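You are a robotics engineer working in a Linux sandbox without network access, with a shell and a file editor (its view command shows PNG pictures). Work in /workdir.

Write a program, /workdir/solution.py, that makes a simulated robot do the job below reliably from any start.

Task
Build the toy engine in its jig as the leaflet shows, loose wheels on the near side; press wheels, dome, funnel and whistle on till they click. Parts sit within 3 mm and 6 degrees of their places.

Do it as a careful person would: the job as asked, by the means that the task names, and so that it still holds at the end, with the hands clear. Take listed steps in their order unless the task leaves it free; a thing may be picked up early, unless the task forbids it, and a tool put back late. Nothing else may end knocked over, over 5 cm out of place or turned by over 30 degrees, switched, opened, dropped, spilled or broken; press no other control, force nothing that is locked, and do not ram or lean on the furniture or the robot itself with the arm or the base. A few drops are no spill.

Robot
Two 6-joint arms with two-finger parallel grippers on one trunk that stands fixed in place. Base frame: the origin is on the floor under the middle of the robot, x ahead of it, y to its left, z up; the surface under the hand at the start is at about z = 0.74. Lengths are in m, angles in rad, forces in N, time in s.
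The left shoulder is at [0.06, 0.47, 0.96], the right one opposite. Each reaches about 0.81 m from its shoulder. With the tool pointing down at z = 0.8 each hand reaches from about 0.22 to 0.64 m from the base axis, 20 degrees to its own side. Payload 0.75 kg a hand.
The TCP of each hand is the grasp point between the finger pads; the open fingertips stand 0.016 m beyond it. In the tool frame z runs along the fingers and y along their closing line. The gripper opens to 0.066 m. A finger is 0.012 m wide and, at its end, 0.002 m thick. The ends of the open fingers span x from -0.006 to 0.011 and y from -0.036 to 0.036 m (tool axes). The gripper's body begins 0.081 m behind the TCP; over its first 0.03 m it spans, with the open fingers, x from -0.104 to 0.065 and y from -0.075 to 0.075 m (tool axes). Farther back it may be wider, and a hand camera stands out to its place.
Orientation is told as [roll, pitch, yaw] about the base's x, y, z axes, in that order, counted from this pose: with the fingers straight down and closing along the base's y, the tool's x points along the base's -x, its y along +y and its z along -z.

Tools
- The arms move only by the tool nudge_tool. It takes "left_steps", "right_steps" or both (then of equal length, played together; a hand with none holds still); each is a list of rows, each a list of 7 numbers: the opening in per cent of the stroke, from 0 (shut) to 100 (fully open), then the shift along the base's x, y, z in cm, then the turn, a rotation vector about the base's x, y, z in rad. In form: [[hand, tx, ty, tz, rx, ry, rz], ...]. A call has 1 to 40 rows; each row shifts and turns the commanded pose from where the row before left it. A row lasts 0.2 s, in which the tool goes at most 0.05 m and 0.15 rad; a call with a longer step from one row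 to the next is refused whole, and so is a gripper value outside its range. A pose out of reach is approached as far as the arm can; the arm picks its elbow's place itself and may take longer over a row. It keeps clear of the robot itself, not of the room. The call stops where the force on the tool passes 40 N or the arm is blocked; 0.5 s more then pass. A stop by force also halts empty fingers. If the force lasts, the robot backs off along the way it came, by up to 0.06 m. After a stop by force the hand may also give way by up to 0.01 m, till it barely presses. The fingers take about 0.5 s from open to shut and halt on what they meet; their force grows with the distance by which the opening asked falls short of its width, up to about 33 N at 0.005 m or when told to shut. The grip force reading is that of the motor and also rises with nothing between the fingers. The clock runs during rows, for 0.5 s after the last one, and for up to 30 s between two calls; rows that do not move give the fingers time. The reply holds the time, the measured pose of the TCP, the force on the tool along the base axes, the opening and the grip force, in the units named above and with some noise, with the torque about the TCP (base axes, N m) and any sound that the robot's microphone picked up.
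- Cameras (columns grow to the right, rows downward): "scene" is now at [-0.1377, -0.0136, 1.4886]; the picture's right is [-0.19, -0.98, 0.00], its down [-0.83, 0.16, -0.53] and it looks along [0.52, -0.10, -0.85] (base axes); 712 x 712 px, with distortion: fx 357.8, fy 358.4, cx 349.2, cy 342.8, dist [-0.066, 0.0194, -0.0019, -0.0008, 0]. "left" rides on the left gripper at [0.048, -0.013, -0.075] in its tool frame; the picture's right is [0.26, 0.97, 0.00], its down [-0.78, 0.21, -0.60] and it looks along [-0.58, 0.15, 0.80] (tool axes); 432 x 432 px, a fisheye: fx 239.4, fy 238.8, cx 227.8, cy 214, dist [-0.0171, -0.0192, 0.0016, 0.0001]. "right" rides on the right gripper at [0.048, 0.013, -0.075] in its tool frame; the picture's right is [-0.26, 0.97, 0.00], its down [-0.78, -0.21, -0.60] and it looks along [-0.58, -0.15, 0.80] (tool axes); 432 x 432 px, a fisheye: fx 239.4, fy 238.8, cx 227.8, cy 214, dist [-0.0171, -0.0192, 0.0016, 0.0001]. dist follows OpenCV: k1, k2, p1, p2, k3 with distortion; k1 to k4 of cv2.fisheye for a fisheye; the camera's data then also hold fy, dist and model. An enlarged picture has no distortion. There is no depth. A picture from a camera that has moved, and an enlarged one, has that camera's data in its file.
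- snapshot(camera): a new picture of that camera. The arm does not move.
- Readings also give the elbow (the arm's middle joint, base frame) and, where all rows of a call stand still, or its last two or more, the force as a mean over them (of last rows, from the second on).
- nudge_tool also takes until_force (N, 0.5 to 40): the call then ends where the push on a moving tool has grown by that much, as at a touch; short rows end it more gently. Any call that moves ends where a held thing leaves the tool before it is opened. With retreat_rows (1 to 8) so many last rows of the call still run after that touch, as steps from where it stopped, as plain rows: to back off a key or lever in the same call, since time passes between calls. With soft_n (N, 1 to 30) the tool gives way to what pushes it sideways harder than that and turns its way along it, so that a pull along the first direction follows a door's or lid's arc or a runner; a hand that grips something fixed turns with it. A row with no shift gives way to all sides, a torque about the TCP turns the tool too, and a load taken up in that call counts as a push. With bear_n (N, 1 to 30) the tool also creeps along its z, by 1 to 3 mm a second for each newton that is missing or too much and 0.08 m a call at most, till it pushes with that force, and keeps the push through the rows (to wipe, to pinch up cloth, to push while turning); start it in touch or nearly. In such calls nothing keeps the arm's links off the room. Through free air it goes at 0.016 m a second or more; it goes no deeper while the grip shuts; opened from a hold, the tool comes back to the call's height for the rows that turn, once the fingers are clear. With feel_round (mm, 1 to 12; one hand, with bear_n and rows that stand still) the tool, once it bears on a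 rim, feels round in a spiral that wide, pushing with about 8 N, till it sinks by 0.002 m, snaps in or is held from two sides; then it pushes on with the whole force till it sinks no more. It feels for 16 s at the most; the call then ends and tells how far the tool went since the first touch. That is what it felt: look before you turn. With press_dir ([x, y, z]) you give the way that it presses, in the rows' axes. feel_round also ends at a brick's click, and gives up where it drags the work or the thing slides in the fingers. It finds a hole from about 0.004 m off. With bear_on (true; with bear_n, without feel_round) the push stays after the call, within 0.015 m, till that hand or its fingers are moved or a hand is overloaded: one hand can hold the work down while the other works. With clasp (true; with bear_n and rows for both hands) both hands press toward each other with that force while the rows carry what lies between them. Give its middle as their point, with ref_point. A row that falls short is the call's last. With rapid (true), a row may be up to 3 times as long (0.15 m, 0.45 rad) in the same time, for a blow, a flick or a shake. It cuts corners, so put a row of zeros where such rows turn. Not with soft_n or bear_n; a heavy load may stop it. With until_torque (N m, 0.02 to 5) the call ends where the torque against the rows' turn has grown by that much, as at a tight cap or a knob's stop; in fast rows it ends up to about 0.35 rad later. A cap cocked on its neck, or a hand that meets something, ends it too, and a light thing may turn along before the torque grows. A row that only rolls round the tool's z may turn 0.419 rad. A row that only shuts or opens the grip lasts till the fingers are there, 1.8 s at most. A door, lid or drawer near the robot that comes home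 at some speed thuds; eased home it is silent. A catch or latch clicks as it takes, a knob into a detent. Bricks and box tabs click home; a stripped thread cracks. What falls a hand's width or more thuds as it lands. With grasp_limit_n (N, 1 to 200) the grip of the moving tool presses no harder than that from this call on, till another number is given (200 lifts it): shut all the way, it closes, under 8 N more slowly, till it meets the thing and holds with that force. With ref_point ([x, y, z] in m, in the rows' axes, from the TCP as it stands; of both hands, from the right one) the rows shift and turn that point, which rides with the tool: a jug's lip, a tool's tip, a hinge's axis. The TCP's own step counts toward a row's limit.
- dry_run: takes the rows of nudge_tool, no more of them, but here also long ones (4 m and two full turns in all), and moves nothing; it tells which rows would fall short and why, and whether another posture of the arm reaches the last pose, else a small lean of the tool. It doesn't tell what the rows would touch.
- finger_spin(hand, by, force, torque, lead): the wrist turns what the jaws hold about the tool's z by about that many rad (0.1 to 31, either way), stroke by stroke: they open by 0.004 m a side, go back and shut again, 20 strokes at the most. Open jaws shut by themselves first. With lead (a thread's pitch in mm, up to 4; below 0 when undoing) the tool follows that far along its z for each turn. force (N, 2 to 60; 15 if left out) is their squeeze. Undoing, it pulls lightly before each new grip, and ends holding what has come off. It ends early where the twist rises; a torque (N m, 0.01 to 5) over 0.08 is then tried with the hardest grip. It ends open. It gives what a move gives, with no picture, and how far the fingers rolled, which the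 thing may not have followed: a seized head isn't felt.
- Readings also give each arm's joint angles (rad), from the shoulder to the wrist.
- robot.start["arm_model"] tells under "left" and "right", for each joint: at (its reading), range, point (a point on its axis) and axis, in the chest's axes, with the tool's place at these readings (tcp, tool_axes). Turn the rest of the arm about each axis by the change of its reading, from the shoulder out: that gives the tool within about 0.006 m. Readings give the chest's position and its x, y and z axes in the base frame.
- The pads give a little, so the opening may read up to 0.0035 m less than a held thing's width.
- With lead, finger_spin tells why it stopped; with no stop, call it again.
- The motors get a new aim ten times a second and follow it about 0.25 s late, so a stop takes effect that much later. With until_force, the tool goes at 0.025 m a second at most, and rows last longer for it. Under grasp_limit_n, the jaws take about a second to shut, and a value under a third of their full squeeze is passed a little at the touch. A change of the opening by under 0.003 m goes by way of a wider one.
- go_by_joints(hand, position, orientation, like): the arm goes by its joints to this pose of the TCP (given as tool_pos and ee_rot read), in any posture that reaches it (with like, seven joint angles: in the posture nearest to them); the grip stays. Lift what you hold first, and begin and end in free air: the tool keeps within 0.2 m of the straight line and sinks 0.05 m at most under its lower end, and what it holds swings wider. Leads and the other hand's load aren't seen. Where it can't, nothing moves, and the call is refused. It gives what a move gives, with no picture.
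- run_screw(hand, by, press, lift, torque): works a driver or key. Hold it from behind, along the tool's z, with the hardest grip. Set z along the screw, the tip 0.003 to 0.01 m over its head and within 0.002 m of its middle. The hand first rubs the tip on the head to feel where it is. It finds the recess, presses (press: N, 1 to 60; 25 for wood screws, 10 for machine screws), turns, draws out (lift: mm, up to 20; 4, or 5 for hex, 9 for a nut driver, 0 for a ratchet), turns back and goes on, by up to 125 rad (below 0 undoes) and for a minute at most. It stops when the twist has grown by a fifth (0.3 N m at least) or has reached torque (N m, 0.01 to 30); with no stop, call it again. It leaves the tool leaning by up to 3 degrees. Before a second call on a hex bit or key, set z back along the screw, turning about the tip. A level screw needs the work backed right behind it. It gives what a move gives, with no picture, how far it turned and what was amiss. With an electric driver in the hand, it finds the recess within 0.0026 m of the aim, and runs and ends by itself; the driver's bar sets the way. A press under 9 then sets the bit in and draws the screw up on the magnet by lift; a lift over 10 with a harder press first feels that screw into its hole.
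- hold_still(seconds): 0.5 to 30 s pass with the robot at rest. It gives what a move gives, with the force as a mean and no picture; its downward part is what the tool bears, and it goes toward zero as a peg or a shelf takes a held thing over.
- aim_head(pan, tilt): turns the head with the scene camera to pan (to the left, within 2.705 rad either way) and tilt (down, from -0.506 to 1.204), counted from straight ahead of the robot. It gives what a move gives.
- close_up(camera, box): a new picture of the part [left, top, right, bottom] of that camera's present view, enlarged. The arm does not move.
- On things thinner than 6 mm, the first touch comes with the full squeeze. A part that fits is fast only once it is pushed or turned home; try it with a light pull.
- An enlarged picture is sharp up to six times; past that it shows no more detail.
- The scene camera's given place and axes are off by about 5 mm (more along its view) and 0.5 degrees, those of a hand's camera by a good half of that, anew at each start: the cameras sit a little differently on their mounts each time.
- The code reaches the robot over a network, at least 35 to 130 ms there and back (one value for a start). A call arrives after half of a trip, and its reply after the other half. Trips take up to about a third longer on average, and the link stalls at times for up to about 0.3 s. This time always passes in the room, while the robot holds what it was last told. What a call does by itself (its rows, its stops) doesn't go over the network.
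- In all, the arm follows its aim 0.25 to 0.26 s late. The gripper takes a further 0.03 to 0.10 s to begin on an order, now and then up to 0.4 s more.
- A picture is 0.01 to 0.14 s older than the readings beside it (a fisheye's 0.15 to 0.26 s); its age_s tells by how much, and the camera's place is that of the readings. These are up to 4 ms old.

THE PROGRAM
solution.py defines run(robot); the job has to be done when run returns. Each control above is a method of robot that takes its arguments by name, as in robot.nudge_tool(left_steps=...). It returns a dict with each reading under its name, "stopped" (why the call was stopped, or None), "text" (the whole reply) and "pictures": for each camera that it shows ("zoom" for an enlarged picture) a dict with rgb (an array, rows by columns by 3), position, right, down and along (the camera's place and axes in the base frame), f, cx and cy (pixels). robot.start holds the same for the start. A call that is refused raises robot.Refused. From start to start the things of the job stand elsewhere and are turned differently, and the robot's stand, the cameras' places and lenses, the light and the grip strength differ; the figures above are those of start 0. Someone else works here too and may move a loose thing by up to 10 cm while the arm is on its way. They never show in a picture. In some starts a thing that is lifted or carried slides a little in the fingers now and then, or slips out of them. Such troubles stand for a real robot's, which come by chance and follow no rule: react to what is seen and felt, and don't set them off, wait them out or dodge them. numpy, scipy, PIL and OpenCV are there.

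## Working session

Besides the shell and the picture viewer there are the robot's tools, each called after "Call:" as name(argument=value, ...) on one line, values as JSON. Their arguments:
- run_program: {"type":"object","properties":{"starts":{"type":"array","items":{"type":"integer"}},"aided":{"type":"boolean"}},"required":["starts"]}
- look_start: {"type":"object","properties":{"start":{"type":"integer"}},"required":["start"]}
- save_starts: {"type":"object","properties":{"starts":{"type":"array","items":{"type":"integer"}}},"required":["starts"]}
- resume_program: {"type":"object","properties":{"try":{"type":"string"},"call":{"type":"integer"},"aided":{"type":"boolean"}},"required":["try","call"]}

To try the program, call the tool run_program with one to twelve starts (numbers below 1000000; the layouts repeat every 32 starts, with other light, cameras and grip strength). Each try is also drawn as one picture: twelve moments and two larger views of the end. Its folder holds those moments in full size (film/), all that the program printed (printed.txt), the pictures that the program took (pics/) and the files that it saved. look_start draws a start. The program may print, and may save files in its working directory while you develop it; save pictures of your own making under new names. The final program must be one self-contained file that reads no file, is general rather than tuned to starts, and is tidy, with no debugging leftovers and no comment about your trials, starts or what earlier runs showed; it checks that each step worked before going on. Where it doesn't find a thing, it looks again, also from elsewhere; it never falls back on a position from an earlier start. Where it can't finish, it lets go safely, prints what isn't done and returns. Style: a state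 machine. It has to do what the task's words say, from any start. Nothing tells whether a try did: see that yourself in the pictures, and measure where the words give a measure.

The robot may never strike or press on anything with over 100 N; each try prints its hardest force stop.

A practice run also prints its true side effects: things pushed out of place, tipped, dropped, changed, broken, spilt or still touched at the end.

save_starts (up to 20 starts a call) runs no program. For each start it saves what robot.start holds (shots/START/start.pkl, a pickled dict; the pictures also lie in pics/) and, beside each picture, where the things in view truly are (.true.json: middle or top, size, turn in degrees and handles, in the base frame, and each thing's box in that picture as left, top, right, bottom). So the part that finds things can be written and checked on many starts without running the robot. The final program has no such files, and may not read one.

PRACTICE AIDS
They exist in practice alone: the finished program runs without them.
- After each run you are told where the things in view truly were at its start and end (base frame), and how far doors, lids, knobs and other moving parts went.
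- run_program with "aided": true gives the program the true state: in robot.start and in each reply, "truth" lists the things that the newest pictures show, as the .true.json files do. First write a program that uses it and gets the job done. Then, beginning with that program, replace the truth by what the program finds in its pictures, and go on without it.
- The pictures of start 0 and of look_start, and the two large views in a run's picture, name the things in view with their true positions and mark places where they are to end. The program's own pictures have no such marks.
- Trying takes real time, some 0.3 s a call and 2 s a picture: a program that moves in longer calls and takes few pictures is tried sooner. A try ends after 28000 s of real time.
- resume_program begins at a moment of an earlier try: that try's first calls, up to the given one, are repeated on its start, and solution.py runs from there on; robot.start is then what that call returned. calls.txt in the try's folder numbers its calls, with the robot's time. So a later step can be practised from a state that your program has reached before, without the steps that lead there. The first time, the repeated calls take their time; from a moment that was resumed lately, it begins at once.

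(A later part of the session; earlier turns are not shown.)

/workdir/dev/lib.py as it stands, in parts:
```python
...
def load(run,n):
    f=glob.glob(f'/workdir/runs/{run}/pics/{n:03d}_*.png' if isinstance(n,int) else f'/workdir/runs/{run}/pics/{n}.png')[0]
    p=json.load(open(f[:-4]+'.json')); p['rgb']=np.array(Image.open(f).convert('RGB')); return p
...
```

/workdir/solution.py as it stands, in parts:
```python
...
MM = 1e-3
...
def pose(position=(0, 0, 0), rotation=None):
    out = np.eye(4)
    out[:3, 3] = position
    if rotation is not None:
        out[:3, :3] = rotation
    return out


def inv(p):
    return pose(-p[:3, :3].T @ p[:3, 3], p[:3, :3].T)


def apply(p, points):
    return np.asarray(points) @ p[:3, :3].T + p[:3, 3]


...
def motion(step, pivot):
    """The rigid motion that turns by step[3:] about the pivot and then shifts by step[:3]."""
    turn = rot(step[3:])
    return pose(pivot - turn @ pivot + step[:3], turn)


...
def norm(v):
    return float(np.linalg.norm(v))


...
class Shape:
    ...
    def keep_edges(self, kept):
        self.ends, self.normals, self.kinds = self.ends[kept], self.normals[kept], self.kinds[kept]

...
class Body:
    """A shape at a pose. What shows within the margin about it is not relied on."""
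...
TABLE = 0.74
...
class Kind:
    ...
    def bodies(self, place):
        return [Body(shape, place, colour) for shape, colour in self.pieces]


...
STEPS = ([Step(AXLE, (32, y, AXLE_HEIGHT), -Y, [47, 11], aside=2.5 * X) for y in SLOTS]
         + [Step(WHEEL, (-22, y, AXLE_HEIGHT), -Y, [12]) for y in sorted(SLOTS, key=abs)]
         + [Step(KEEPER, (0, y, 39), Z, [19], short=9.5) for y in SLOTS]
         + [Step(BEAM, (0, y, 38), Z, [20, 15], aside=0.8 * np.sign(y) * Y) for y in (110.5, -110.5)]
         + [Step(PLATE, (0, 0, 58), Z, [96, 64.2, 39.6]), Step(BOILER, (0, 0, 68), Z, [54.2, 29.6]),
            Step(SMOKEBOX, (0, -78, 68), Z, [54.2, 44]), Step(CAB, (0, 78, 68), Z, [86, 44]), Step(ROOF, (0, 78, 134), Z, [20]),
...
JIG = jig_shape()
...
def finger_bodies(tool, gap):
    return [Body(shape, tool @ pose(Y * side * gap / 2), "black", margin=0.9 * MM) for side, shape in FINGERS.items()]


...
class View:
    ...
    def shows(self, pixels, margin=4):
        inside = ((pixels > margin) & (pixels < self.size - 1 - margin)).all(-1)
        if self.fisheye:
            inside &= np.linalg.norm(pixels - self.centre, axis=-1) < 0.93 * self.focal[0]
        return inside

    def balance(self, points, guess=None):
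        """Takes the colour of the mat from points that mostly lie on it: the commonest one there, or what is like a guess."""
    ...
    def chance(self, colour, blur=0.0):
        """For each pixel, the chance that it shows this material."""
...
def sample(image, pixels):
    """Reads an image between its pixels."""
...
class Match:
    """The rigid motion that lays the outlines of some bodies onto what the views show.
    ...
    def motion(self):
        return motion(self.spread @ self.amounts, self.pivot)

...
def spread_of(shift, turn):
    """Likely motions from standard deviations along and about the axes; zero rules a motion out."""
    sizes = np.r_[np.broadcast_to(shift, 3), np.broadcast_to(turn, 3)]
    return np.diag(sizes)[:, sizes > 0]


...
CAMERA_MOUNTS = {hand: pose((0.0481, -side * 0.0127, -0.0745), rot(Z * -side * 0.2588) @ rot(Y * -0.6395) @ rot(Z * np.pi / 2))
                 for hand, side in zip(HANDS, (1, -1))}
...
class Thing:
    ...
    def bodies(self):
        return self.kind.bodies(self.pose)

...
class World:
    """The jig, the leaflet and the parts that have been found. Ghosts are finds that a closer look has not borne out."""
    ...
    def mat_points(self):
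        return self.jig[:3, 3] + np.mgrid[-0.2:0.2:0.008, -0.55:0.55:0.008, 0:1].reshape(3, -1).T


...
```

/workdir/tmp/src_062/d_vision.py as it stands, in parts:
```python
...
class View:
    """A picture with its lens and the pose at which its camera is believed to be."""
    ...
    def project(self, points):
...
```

View /workdir/tmp/m.png

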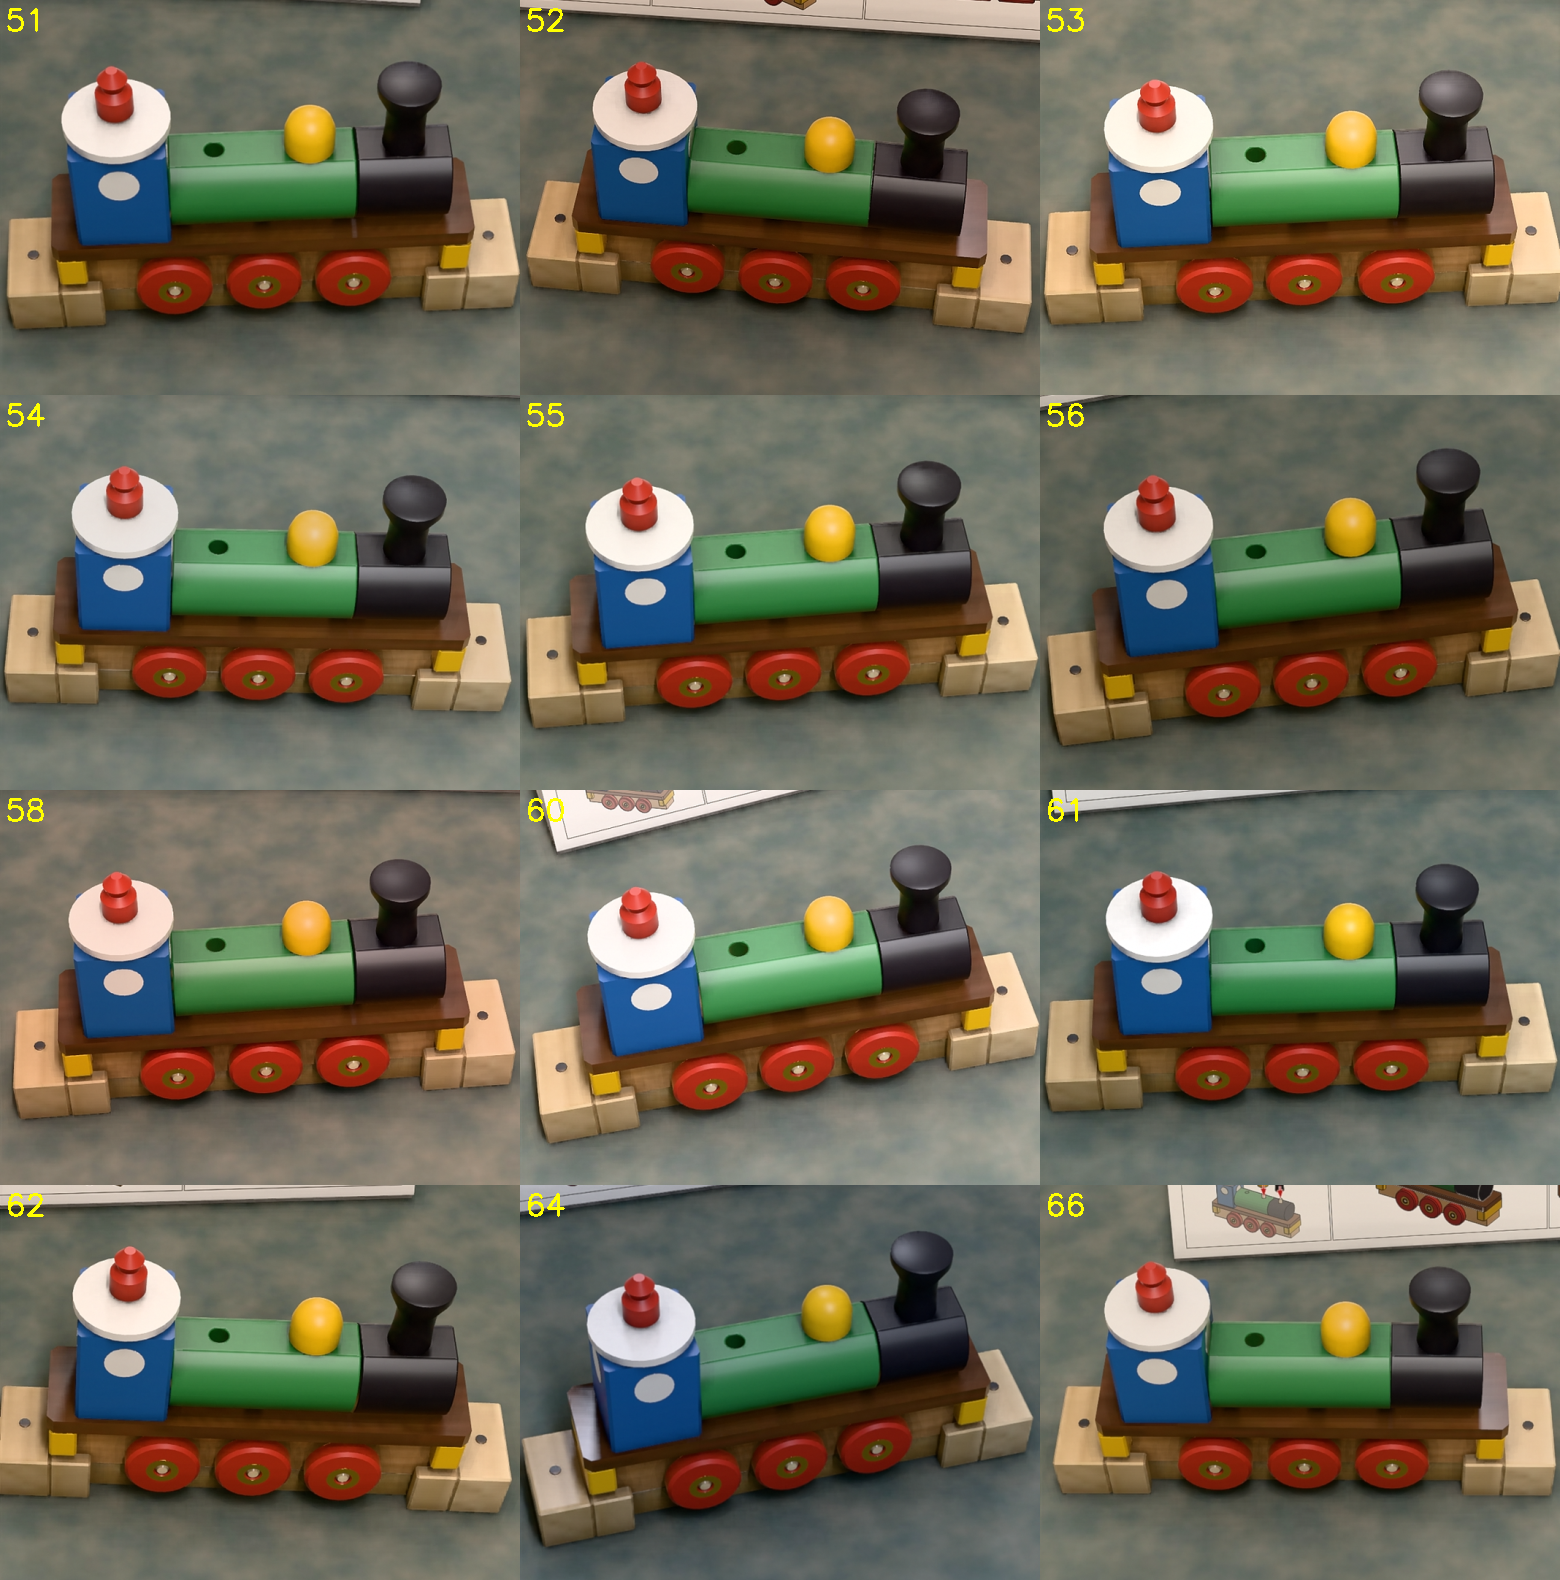

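```bash
cd /workdir && sed -n 1,140p src/d_vision.py; for s in 51 55 56 58 62 64 66; do echo $s $(ls runs/062_start$s/pics | grep scene.png | sort -n | tr '\n' ' '); done; cat runs/062_start53/pics/999_right.json; head -3 runs/062_start53/calls.txt
```

```text
# ----------------------------------------------------------------------------- pictures

# The colours of each material from shade to glare, in a picture whose mat has the colour MAT.
MAT = np.array([100.0, 110.0, 106.0])
PALETTE = {
    "mat": [(46, 52, 48), (62, 70, 65), (82, 90, 86), (94, 107, 106), (110, 117, 112), (111, 126, 126), (132, 146, 144)],
    "wood": [(84, 62, 36), (120, 94, 60), (131, 114, 86), (173, 143, 108), (165, 150, 122), (206, 193, 167), (235, 225, 205)],
    "walnut": [(28, 16, 6), (46, 26, 5), (86, 55, 28), (95, 67, 46), (104, 80, 66), (139, 125, 124), (185, 182, 188)],
    "red": [(60, 10, 3), (96, 18, 5), (173, 52, 36), (163, 67, 59), (170, 100, 96), (168, 122, 124)],
    "yellow": [(80, 62, 4), (133, 108, 3), (198, 166, 27), (206, 176, 66), (179, 161, 86)],
    "green": [(6, 36, 10), (14, 59, 15), (30, 90, 42), (66, 130, 83), (114, 162, 136)],
    "blue": [(2, 26, 64), (16, 52, 93), (43, 99, 176), (102, 139, 202), (74, 96, 125)],
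    "white": [(156, 164, 170), (175, 195, 207), (210, 213, 218), (235, 244, 251)],
    "black": [(6, 9, 10), (16, 14, 9), (21, 18, 25), (41, 37, 41), (49, 48, 55), (83, 87, 97), (120, 124, 138)],
}
COLOURS = list(PALETTE)


def tone(rgb):
    """Colour coordinates in which shade counts for little."""
    total = rgb.sum(-1) + 45
    return np.stack([(rgb[..., 0] - rgb[..., 1]) / total, (rgb[..., 1] - rgb[..., 2]) / total,
                     0.075 * np.log(total)], -1).astype(np.float32)


def colour_table():
    """The chance of each material for every colour on a grid of 64 levels a channel. Walnut in glare looks white."""
    levels = np.arange(64) ** 2 / 11.0
    colours = np.stack(np.meshgrid(levels, levels, levels, indexing="ij"), -1).reshape(-1, 3)
    gaps = np.stack([cKDTree(tone(np.concatenate([np.linspace(a, b, 12) for a, b in zip(ramp, ramp[1:])]))).query(tone(colours))[0]
                     for ramp in PALETTE.values()])
    weights = np.exp((gaps.min(0) - gaps) / (0.004 + 1.0 / (colours.sum(1) + 45)))
    chances, glaring = weights / weights.sum(0), np.ix_([COLOURS.index("walnut"), COLOURS.index("white")], colours.sum(1) > 520)
    chances[glaring] = chances[glaring].sum(0)
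    return chances.astype(np.float32)


COLOUR_TABLE = colour_table()


class View:
    """A picture with its lens and the pose at which its camera is believed to be."""

    def __init__(self, picture):
        left, _, right = np.linalg.svd(np.c_[picture["right"], picture["down"], picture["along"]])
        self.pose = self.given = pose(picture["position"], left @ right)
        self.image = cv2.GaussianBlur(np.asarray(picture["rgb"], np.float32), (0, 0), 0.7)
        self.size = np.array(self.image.shape[1::-1])
        self.focal = np.array([picture["f"], picture.get("fy", picture["f"])])
        self.centre = np.array([picture["cx"], picture["cy"]])
        self.fisheye = picture.get("model") == "fisheye"
        self.dist = np.asarray(picture.get("dist", np.zeros(5)), float)
        self.mat, self.codes, self.chances, self.fingers = MAT, None, {}, []

    def ride(self, arm):
        """Takes the camera's pose, and the fingers in front of it, from an arm."""
        self.pose, self.fingers = arm.calibration.camera(arm.hand, arm.q)[0], finger_bodies(arm.tool, arm.gap)

    @property
    def eye(self):
        return self.pose[:3, 3]

    def project(self, points):
        x, y, z = np.moveaxis((np.asarray(points) - self.eye) @ self.pose[:3, :3], -1, 0)
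        k = self.dist
        if self.fisheye:
            across = np.maximum(np.hypot(x, y), 1e-9)
            angle = np.arctan2(across, z)
            scale = angle * np.polyval([k[3], k[2], k[1], k[0], 1], np.minimum(angle, 1.5) ** 2) / across
            return np.stack([x * scale, y * scale], -1) * self.focal + self.centre
        a, b = x / np.maximum(z, 1e-3), y / np.maximum(z, 1e-3)
        r2 = a * a + b * b
        scale = 1 + k[0] * r2 + k[1] * r2 * r2
        return np.stack([a * scale + 2 * k[2] * a * b + k[3] * (r2 + 2 * a * a),
                         b * scale + k[2] * (r2 + 2 * b * b) + 2 * k[3] * a * b], -1) * self.focal + self.centre

    def shows(self, pixels, margin=4):
        inside = ((pixels > margin) & (pixels < self.size - 1 - margin)).all(-1)
        if self.fisheye:
            inside &= np.linalg.norm(pixels - self.centre, axis=-1) < 0.93 * self.focal[0]
        return inside

    def balance(self, points, guess=None):
        """Takes the colour of the mat from points that mostly lie on it: the commonest one there, or what is like a guess."""
        pixels = self.project(points)
        colours = sample(self.image, pixels[self.shows(pixels)])
        colours = colours[colours.sum(1) > 90]
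        if len(colours) > 30:
            tones, every = tone(colours) * (1, 1, 0.35), len(colours) // 300 + 1
            guess = colours[(cdist(tones[::every], tones) < 0.012).sum(1).argmax() * every] if guess is None else guess
            colours = colours[np.linalg.norm(tones - tone(guess) * (1, 1, 0.35), axis=1) < 0.025]
        self.mat = np.median(colours, 0) if len(colours) > 30 else MAT if guess is None else guess
        self.codes, self.chances = None, {}

    def chance(self, colour, blur=0.0):
        """For each pixel, the chance that it shows this material."""
        if self.codes is None:
            levels = np.sqrt(self.image * (11 * MAT / self.mat).astype(np.float32)).round().clip(0, 63).astype(np.int32)
            self.codes = (levels[..., 0] * 64 + levels[..., 1]) * 64 + levels[..., 2]
        if (colour, blur) not in self.chances:
            self.chances[colour, blur] = (cv2.GaussianBlur(self.chance(colour), (0, 0), blur) if blur
                                          else COLOUR_TABLE[COLOURS.index(colour)][self.codes])
        return self.chances[colour, blur]


def sample(image, pixels):
    """Reads an image between its pixels."""
    count = int(np.prod(pixels.shape[:-1]))
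    flat = np.zeros((-(-max(count, 1) // 1024) * 1024, 2), np.float32)
    flat[:count] = pixels.reshape(-1, 2)
    values = cv2.remap(image, flat.reshape(-1, 1024, 2), None, cv2.INTER_LINEAR, borderMode=cv2.BORDER_REPLICATE)
    return values.reshape((-1,) + image.shape[2:])[:count].reshape(pixels.shape[:-1] + image.shape[2:])


class Outline:
    """The points on the edges of some bodies that a view should show."""

    def __init__(self, view, bodies, hiders, moved, spacing=4.0):
        self.view = view
        eye = apply(inv(moved), view.eye)
        points, tangents, outward, rim, colours = (np.concatenate(column) for column in
                                                   zip(*(self.trace(body, eye, moved, spacing) for body in bodies)))
        keep = view.shows(view.project(apply(moved, points)))
        for body in bodies:
            keep[keep] = ~body.hides(eye, points[keep])
        for body in hiders:
            keep[keep] = ~body.hides(view.eye, apply(moved, points[keep]), skin=0.1 * MM - body.margin)
        points, tangents, outward, rim, colours = (column[keep] for column in (points, tangents, outward, rim, colours))
        beside = points + outward * (2.5 / view.focal[0]) * np.linalg.norm(points - eye, axis=1, keepdims=True)
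        beyond = eye + unit(beside - eye) * 1.5
        for body, start, ends in [(b, eye, beyond) for b in bodies] + [(b, view.eye, apply(moved, beyond)) for b in hiders]:
            alike = rim & (colours == COLOURS.index(body.colour))
            if alike.any():
                rim[alike] = ~body.hides(start, ends[alike], skin=0)
        self.points, self.tangents, self.outward, self.rim, self.colours = points, tangents, outward, rim, colours

    def trace(self, body, eye, moved, spacing):
        """Points, directions and outward sides of the body's edges; rims are where it ends in the picture."""
        shape, turn = body.shape, body.pose[:3, :3]
        sight = apply(inv(body.pose), eye) - shape.ends.mean(1)
51 000_scene.png 004_scene.png 006_scene.png 483_scene.png 681_scene.png 1525_scene.png 1813_scene.png
55 000_scene.png 004_scene.png 006_scene.png 214_scene.png 1638_scene.png
56 000_scene.png 004_scene.png 006_scene.png 722_scene.png 781_scene.png 1569_scene.png
58 000_scene.png 004_scene.png 006_scene.png 154_scene.png 211_scene.png 239_scene.png 302_scene.png 926_scene.png 991_scene.png 1225_scene.png 1441_scene.png 2094_scene.png
62 000_scene.png 004_scene.png 006_scene.png 1218_scene.png 1569_scene.png
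64 000_scene.png 004_scene.png 006_scene.png 206_scene.png 1794_scene.png
66 000_scene.png 004_scene.png 006_scene.png 404_scene.png 558_scene.png 1152_scene.png 1900_scene.png
{"position": [0.5711, -0.4364, 0.8603], "right": [0.3069, 0.9507, 0.0442], "down": [0.7621, -0.2733, 0.5871], "along": [0.5702, -0.1465, -0.8084], "f": 239.4, "cx": 227.8, "cy": 214.0, "fy": 238.8, "dist": [-0.0171, -0.0192, 0.0016, 0.0001], "model": "fisheye", "age_s": 0.256}1 4.4 s nudge_tool
2 8.7 s nudge_tool
3 8.8 s snapshot
```

```bash
cd /workdir && cat > tmp/sb.py <<'EOF'
import sys,json,glob,cv2,numpy as np
sys.path.insert(0,'/workdir')
from solution import *
J={51:(.48,-.05),55:(.43,-.1),56:(.48,-.1),58:(.48,-.05),62:(.48,-.1),64:(.48,-.2),66:(.43,.05)}
L=[(51,483),(51,681),(51,1525),(55,214),(58,211),(58,239),(58,302),(58,991),(58,1441),(62,1218),(64,206),(66,404),(66,558),(66,1152),(56,781),(58,926)]
ims=[]
for s,n in L:
    d=f'runs/062_start{s}/pics/'; f=d+f'{n+4:03d}_zoom'
    p=json.load(open(f+'.json')); im=cv2.imread(f+'.png'); p['rgb']=im
    v=View(p); u,w=v.project(np.array([*J[s],.77])); h=v.focal[0]*.17/norm(np.array([*J[s],.77])-v.eye)
    M=np.array([[200/h,0,200-u*200/h],[0,200/h,160-w*200/h]])
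    im=cv2.warpAffine(im,M,(400,320),flags=cv2.INTER_AREA); cv2.putText(im,f'{s}/{n}',(5,22),0,.7,(0,255,255),2); ims.append(im)
cv2.imwrite('tmp/m.png',np.vstack([np.hstack(ims[i:i+4]) for i in range(0,16,4)]))
EOF
python3 tmp/sb.py; sed -n 175,290p src/d_vision.py
```

```text
        return out

    def contrast(self, pixels, normals, blur, among):
        """How well the two sides of each point differ: by its material on a rim, else by any colour."""
        inner, outer = pixels - normals * (1.5 + blur), pixels + normals * (1.5 + blur)
        if self.rim[among].all():
            return self.own_colour(inner, blur, among) - self.own_colour(outer, blur, among)
        step = np.linalg.norm(sample(self.view.image, pixels - normals * 1.2) - sample(self.view.image, pixels + normals * 1.2), axis=-1)
        return step / (step + 12)

    def edges(self, pixels, normals, reach):
        """Where edges of the picture cross each normal, and how well each suits the point."""
        steps = np.arange(-reach - 3, reach + 3.1, 0.5)
        line = pixels[:, None] + normals[:, None] * steps[:, None]
        along = np.c_[-normals[:, 1], normals[:, 0]][:, None] * 1.5
        values = sum(sample(self.view.image, line + k * along) for k in (-1, 0, 1)) * (MAT / self.view.mat / 3)
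        slope = np.linalg.norm(values[:, 6:-4] - values[:, 4:-6], axis=2)
        before, here, after = slope[:, :-2], slope[:, 1:-1], slope[:, 2:]
        peak = (here > before) & (here >= after) & (here > 2.5)
        offsets = steps[6:-6] + np.where(peak, 0.25 * (before - after) / np.minimum(before - 2 * here + after, -1e-6), 0)
        own = self.own_colour(line)
        inside, outside = np.maximum(own[:, :-12], own[:, 3:-9]), np.minimum(own[:, 12:], own[:, 9:-3])
        suits = np.where(self.rim[:, None], 0.1 + 0.9 * (0.25 + 0.75 * inside) * (1 - outside),
                         0.1 + 0.4 * np.maximum(inside, outside))
        return offsets, np.where(peak, here / (here + 8), 0) * suits


class Match:
    """The rigid motion that lays the outlines of some bodies onto what the views show.

    The columns of spread are the likely motions about the pivot, one standard deviation each.
    Rims lead the match, unless it is plain: then all edges count, as for wood in front of wood."""

    def __init__(self, views, bodies, hiders, pivot, spread, plain=False):
        self.views, self.bodies, self.hiders, self.plain = views, bodies, hiders, plain
        self.pivot, self.spread = np.asarray(pivot, float), spread
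        self.amounts = np.zeros(spread.shape[1])
        self.information = np.eye(spread.shape[1])
        self.score, self.count = 0.0, 0
        outlines = self.outlines()
        if sum(self.leading(outline).sum() for outline in outlines) >= 8:
            if self.search(outlines):
                outlines = self.outlines()
            self.refine(outlines, 7, (1.5, 1.2) if plain else (3.0, 2.5, 2.0, 1.5))
            self.refine(self.outlines(), 4, (1.5, 1.2, 1.0, 0.8, 0.8))

    @property
    def motion(self):
        return motion(self.spread @ self.amounts, self.pivot)

    @property
    def covariance(self):
        return self.spread @ np.linalg.inv(self.information) @ self.spread.T

    def outlines(self):
        return [Outline(view, self.bodies, self.hiders, self.motion, 2.0 if self.plain else 4.0) for view in self.views]

    def leading(self, outline):
        return outline.rim | self.plain

    def search(self, outlines):
        """Tries many motions against the blurred colours, narrowing in on the best."""
        random, size = np.random.default_rng(0), len(self.amounts)
        doubt, searched = np.eye(size), False
        for _ in range(9):
            parts = []
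            for outline in outlines:
                rims = np.flatnonzero(self.leading(outline))
                rims = rims[::len(rims) // 160 + 1]
                parts.append([outline, rims] + [column[rims] for column in outline.linearise(self.motion, self.pivot, self.spread)])
            width = np.median(np.concatenate([np.linalg.norm(part[4] @ doubt, axis=(1, 2)) for part in parts]))
            if width < (0.8 if self.plain else 2.0):
                break
            blur = float(2 ** np.clip(np.floor(np.log2(width / 3)), 0, 3))
            tries = random.standard_normal((900, size)) @ doubt.T * 1.2
            merit = -0.004 * ((self.amounts + tries) ** 2).sum(1)
            for outline, rims, pixels, normals, speeds in parts:
                contrast = outline.contrast(pixels[:, None] + np.einsum("nik,tk->nti", speeds, tries), normals[:, None], blur, rims)
                merit += contrast.sum(0) / sum(len(part[1]) for part in parts)
            best = tries[np.argsort(-merit)[:25]]
            centre = best[:8].mean(0)
            doubt = np.linalg.cholesky((best - centre).T @ (best - centre) / len(best) + 0.04 * doubt @ doubt.T)
            self.amounts, searched = self.amounts + centre, True
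        return searched

    def refine(self, outlines, reach, widths):
        """Draws the outline to the nearest suitable edges, with a narrowing tolerance in pixels."""
        rows = []
        for outline in outlines:
            pixels, normals, speeds = outline.linearise(self.motion, self.pivot, self.spread)
            rows.append((np.einsum("ni,nik->nk", normals, speeds), *outline.edges(pixels, normals, reach), self.leading(outline)))
        slopes, offsets, strengths, rim = (np.concatenate(column) for column in zip(*rows))
        if not rim.any():
            return
        start = self.amounts
        for width in widths:
            misses = offsets - (slopes @ (self.amounts - start))[:, None]
            pulls = strengths * np.exp(-0.5 * (misses / width) ** 2)
            total = pulls.sum(1)
            weights = total / (total + 0.12) * np.where(rim, 1, 0.6)
            trust = weights / (0.5 * width) ** 2 / max(1, weights.sum() / 60)
            self.information = slopes.T @ (slopes * trust[:, None]) + np.eye(len(start))
            pull = slopes.T @ (trust * (pulls * misses).sum(1) / (total + 1e-9)) - self.amounts
            self.amounts = self.amounts + np.linalg.solve(self.information, pull)
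        found = (strengths * np.exp(-0.5 * (misses / 1.2) ** 2)).max(1)
        self.score, self.count = float(np.minimum(found[rim] / 0.35, 1).mean()), int(rim.sum())


def spread_of(shift, turn):
    """Likely motions from standard deviations along and about the axes; zero rules a motion out."""
    sizes = np.r_[np.broadcast_to(shift, 3), np.broadcast_to(turn, 3)]
    return np.diag(sizes)[:, sizes > 0]
```

View /workdir/tmp/m.png

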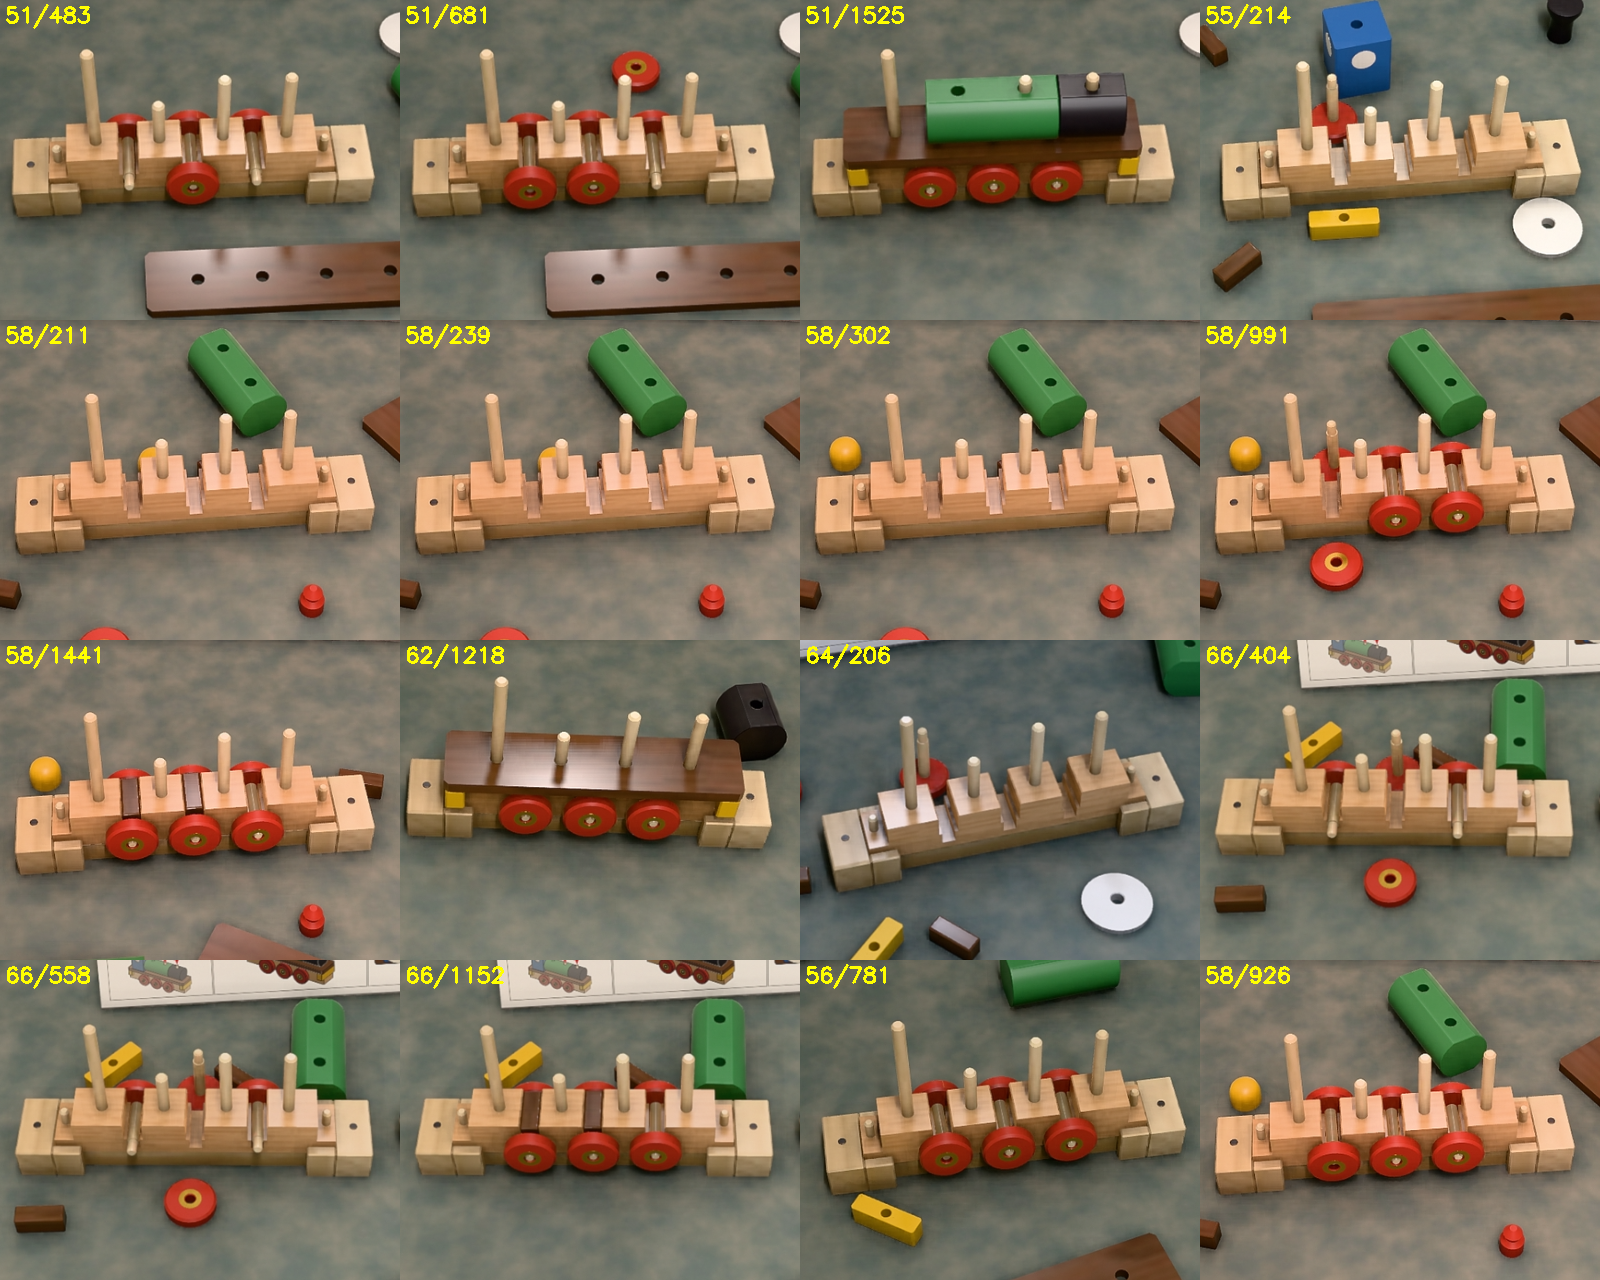

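```bash
cd /workdir && cat > tmp/km.py <<'EOF'
import sys,json,glob,os,cv2,copy,numpy as np
sys.path.insert(0,'/workdir')
from solution import *
np.set_printoptions(precision=1,suppress=True)
s=int(sys.argv[1]); lo,hi=map(int,sys.argv[2:4])
jig=pose((*{53:(.43,-.05),60:(.43,-.1),54:(.43,-.05)}[s],TABLE))
chassis=copy.deepcopy(JIG); m=chassis.ends.mean(1)
isch=(np.abs(chassis.ends[:,:,0]).max(1)<.0205)&(np.abs(chassis.ends[:,:,1]).max(1)<.1195)&(chassis.ends[:,:,2].max(1)>.0225)
chassis.keep_edges(isch); frame=copy.deepcopy(JIG); frame.keep_edges(~isch)
w=World(); w.jig=jig
wheels=[b for st in STEPS[:6] for b in st.kind.bodies(jig@st.place)]
keep=[st.kind.bodies(jig@st.place) for st in STEPS[6:9]]
beams=[b for st in STEPS[9:11] for b in st.kind.bodies(jig@st.place)]
out=[]
for f in sorted(glob.glob(f'runs/062_start{s}/pics/*t.png'),key=lambda f:int(os.path.basename(f).split('_')[0])):
    n,hand=os.path.basename(f)[:-4].split('_'); n=int(n)
    if not lo<=n<=hi: continue
    p=json.load(open(f[:-4]+'.json')); p['rgb']=cv2.imread(f)[...,::-1].copy(); v=View(p); v.balance(w.mat_points())
    c=apply(jig,(0,.052,.058)); d=norm(c-v.eye)
    if d>.2 or not v.shows(v.project(c),30): continue
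    fing=lambda: finger_bodies(v.pose@inv(CAMERA_MOUNTS[hand]),.058)
    M=Match([v],[Body(JIG,jig,'wood')]+wheels+sum(keep,[]),fing(),v.eye,spread_of(6*MM,.05)); v.pose=inv(M.motion)@v.pose
    if M.score<.6: continue
    M=Match([v],[Body(chassis,jig,'wood')],fing()+wheels+beams+sum(keep,[]),c,spread_of(1*MM,.01),plain=True); v.pose=inv(M.motion)@v.pose
    r=[]
    for k in range(3):
        K=Match([v],keep[k],fing()+wheels+beams+[Body(JIG,jig,'wood')],c,spread_of((1.5*MM,.3*MM,0),0)); r.append((K.motion[0,3]*1e3,K.score,K.count))
    F=Match([v],[Body(frame,jig,'wood')],fing()+wheels+beams,c,spread_of((1*MM,1*MM,0),(0,0,.01)),plain=True)
    print(n,hand,'d %.0f chassis %.2f/%d'%(d*1e3,M.score,M.count),' '.join('[%+.1f %.2f/%d]'%x for x in r),'frame',(apply(F.motion,c)-c)[:2]*1e3,'%.2f/%d'%(F.score,F.count),flush=True)
EOF
(python3 tmp/km.py 53 780 1130 > tmp/k53.txt 2>&1 &  python3 tmp/km.py 60 800 1250 > tmp/k60.txt 2>&1; wait); cat tmp/k53.txt; echo; cat tmp/k60.txt
```

```text
781 right d 166 chassis 0.72/804 [-1.2 0.86/22] [+0.1 0.84/19] [+0.7 0.64/38] frame [0.1 0.1] 0.89/24
785 right d 164 chassis 0.72/774 [-1.8 0.79/22] [-0.1 0.78/20] [+0.8 0.60/38] frame [0.9 0.6] 0.67/33
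867 right d 198 chassis 0.68/827 [-1.2 0.82/13] [+0.6 0.85/17] [-0.8 0.30/21] frame [0.3 0.3] 0.84/40
870 right d 195 chassis 0.68/827 [-1.3 0.87/14] [+0.0 0.94/16] [-2.1 0.48/25] frame [-0.3  0.3] 0.80/95
900 right d 193 chassis 0.54/578 [+0.0 0.00/0] [+0.0 0.00/0] [-0.4 0.47/28] frame [0.  0.5] 0.53/87
933 left d 152 chassis 0.69/645 [-2.8 0.93/19] [-1.5 0.99/11] [+0.0 0.00/0] frame [0.1 0.5] 0.92/294
936 left d 148 chassis 0.71/660 [-2.4 0.94/18] [-0.5 0.97/9] [+0.0 0.00/0] frame [ 0.5 -0.2] 0.80/313
962 left d 155 chassis 0.82/633 [-1.6 0.78/21] [-0.1 0.89/9] [+0.0 0.00/0] frame [ 0.8 -1.3] 0.87/294

802 right d 134 chassis 0.63/895 [-2.1 0.72/28] [+4.7 0.35/18] [+0.4 0.86/37] frame [ 0.3 -0.8] 0.81/65
815 right d 140 chassis 0.72/856 [-2.1 0.83/30] [+0.5 0.96/33] [+0.6 0.91/32] frame [ 0.1 -1.3] 0.93/86
820 right d 159 chassis 0.76/758 [-1.7 0.86/21] [+1.3 0.90/23] [+0.4 0.82/57] frame [1.4 1.1] 0.77/25
832 right d 158 chassis 0.57/645 [-1.0 0.69/13] [+0.9 0.51/29] [+0.5 0.93/10] frame [-0.1 -0.3] 0.90/53
851 left d 157 chassis 0.88/182 [-0.0 1.00/8] [+0.0 0.00/0] [+0.0 0.00/0] frame [ 1.7 -0.2] 0.82/170
881 right d 178 chassis 0.87/251 [-2.4 0.90/16] [+0.3 0.89/12] [+0.0 0.00/0] frame [0.6 0. ] 0.44/46
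973 right d 198 chassis 0.73/775 [-1.0 0.83/14] [+0.5 0.99/16] [-1.2 0.74/23] frame [-0.1 -0.5] 0.73/142
1026 left d 158 chassis 0.65/607 [-2.3 0.79/22] [+0.7 0.91/10] [+0.0 0.00/0] frame [-0.3 -0.2] 0.93/267
1029 left d 153 chassis 0.68/614 [-2.1 0.94/20] [+0.6 1.00/9] [+0.0 0.00/0] frame [ 0.1 -0.9] 0.82/300
1040 left d 153 chassis 0.70/613 [-1.8 0.79/23] [+1.4 0.91/10] [+0.0 0.00/0] frame [-0.3 -0.3] 0.89/294
1063 left d 160 chassis 0.78/595 [-2.2 0.85/20] [+1.0 0.91/10] [+0.0 0.00/0] frame [-0.2 -0.7] 0.90/281
```

```bash
cd /workdir && cmp solution.py runs/062_start66/solution.py && echo same && python3 - <<'EOF'
import glob,cv2,numpy as np,os
ims=[]
for s in (52,58,61,64,66):
    f=sorted(glob.glob(f'runs/062_start{s}/pics/*.png'),key=lambda f:int(os.path.basename(f).split('_')[0]))[-1]
    im=cv2.imread(f); h,w=im.shape[:2]
    im=cv2.resize(im[int(h*.52):int(h*.76),int(w*.17):int(w*.83)],(940,340),interpolation=cv2.INTER_CUBIC)
    im=(255*(im/255.)**.65).astype(np.uint8); cv2.putText(im,str(s),(5,30),0,1,(0,255,255),2); ims.append(im)
ims.append(0*ims[0])
cv2.imwrite('tmp/m.png',np.vstack([np.hstack(ims[i:i+2]) for i in (0,2,4)]))
EOF
```

```text
same
```

View /workdir/tmp/m.png

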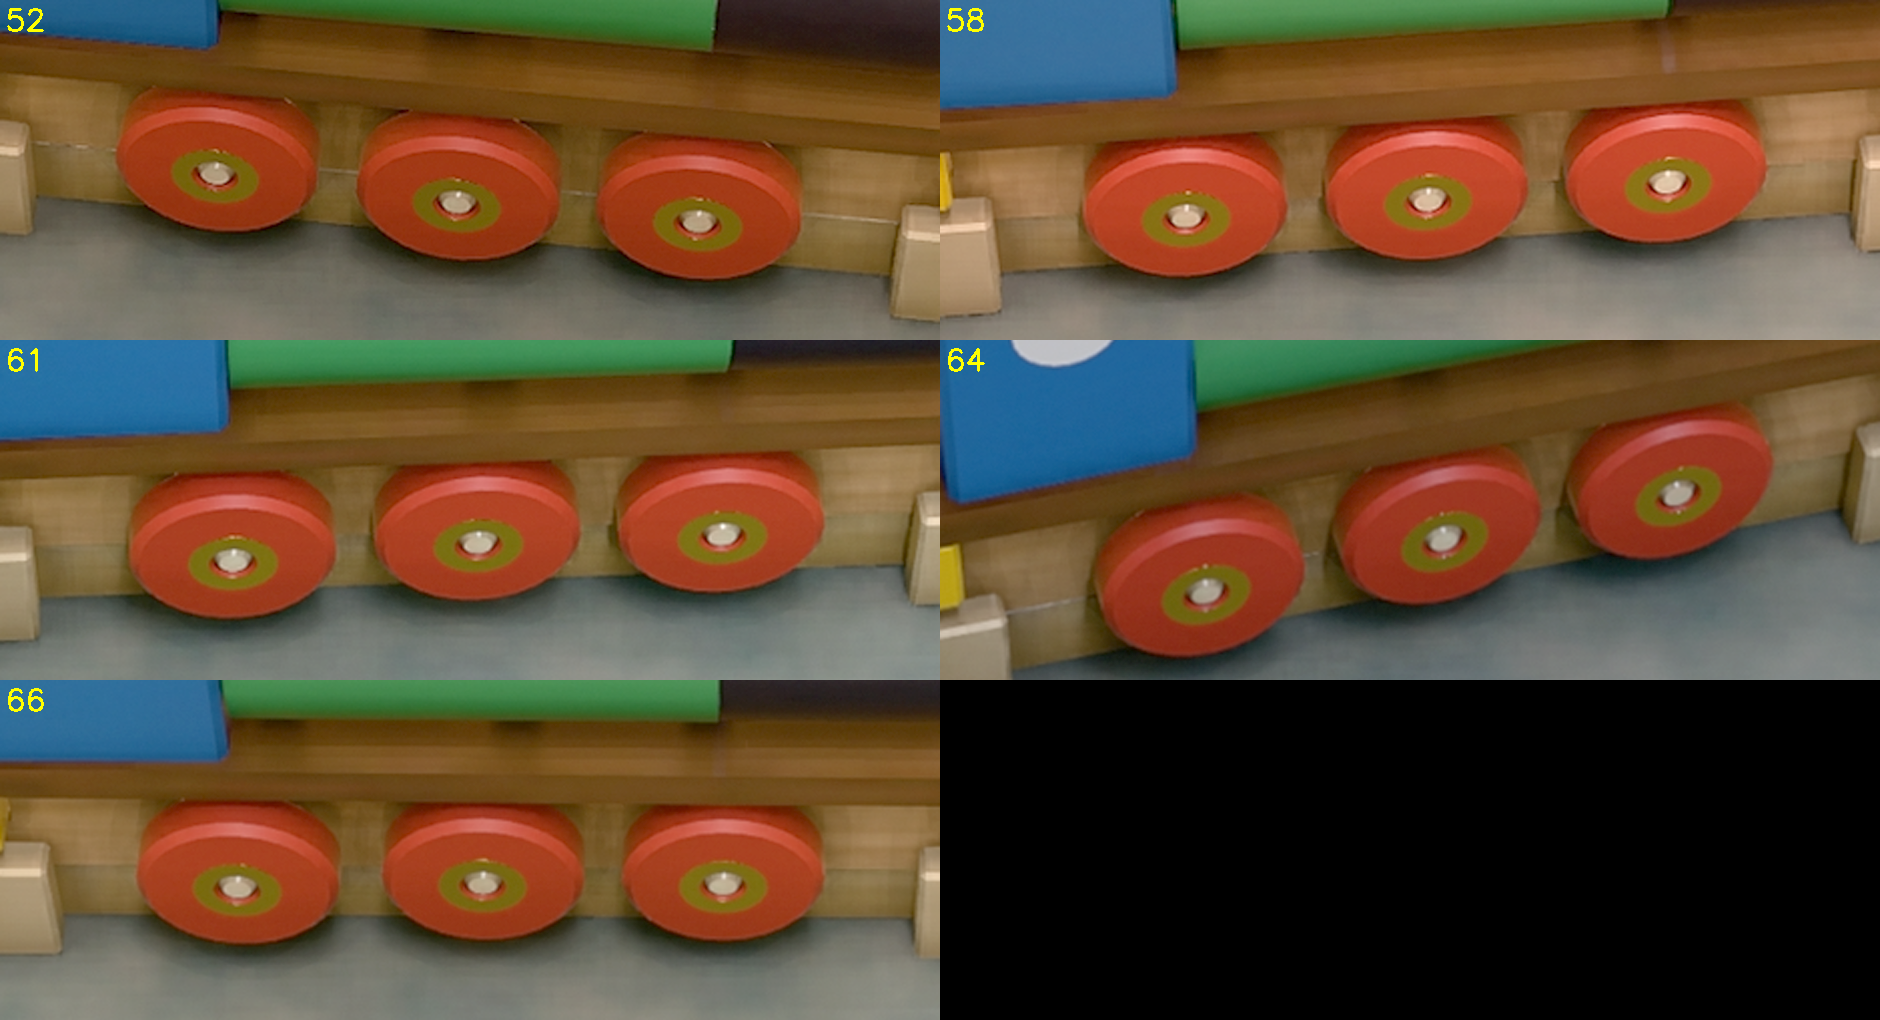

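```bash
cd /workdir && cat > tmp/kv.py <<'EOF'
import sys,json,glob,os,cv2,numpy as np
sys.path.insert(0,'/workdir')
from solution import *
J={52:(.43,.05),58:(.48,-.05),61:(.43,-.05),64:(.48,-.2),66:(.43,.05)}
rows=[]
for s,j in J.items():
    jig=pose((*j,TABLE)); w=World(); w.jig=jig
    wheels=[b for st in STEPS[:6] for b in st.kind.bodies(jig@st.place)]; keep=[b for st in STEPS[6:9] for b in st.kind.bodies(jig@st.place)]
    fs=sorted(glob.glob(f'runs/062_start{s}/pics/*t.png'),key=lambda f:int(os.path.basename(f).split('_')[0])); last=int(os.path.basename(fs[-1]).split('_')[0]); got=[]
    for f in fs[::-1]:
        n,hand=os.path.basename(f)[:-4].split('_'); n=int(n)
        if n>last-330 or len(got)==3 or got and got[-1][0]-n<8: continue
        p=json.load(open(f[:-4]+'.json')); im=cv2.imread(f); p['rgb']=im[...,::-1].copy(); v=View(p); v.balance(w.mat_points())
        c=apply(jig,[(0,y,.058) for y in(.052,0,-.052)])
        if norm(c[1]-v.eye)>.25 or not v.shows(v.project(c),20).all(): continue
        fing=finger_bodies(v.pose@inv(CAMERA_MOUNTS[hand]),.058)
        M=Match([v],[Body(JIG,jig,'wood')]+wheels+keep,fing,v.eye,spread_of(6*MM,.05)); v.pose=inv(M.motion)@v.pose
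        mid=apply(jig,[(x,y,.058) for y in(.026,-.026) for x in (.013,-.013)])
        if M.score<.6 or sample(v.chance('wood'),v.project(mid)).mean()<.5: continue
        u,t=v.project(c[1]); k=1.6
        im=cv2.warpAffine(im,np.array([[k,0,190-u*k],[0,k,150-t*k]]),(380,300),flags=cv2.INTER_CUBIC); cv2.putText(im,f'{s}/{n}',(5,22),0,.7,(0,255,255),2); got.append((n,im))
    rows.append(np.vstack([g[1] for g in got]+[np.zeros((300,380,3),np.uint8)]*(3-len(got))))
cv2.imwrite('tmp/m.png',np.hstack(rows))
EOF
python3 tmp/kv.py
```

```text
(no output)
```

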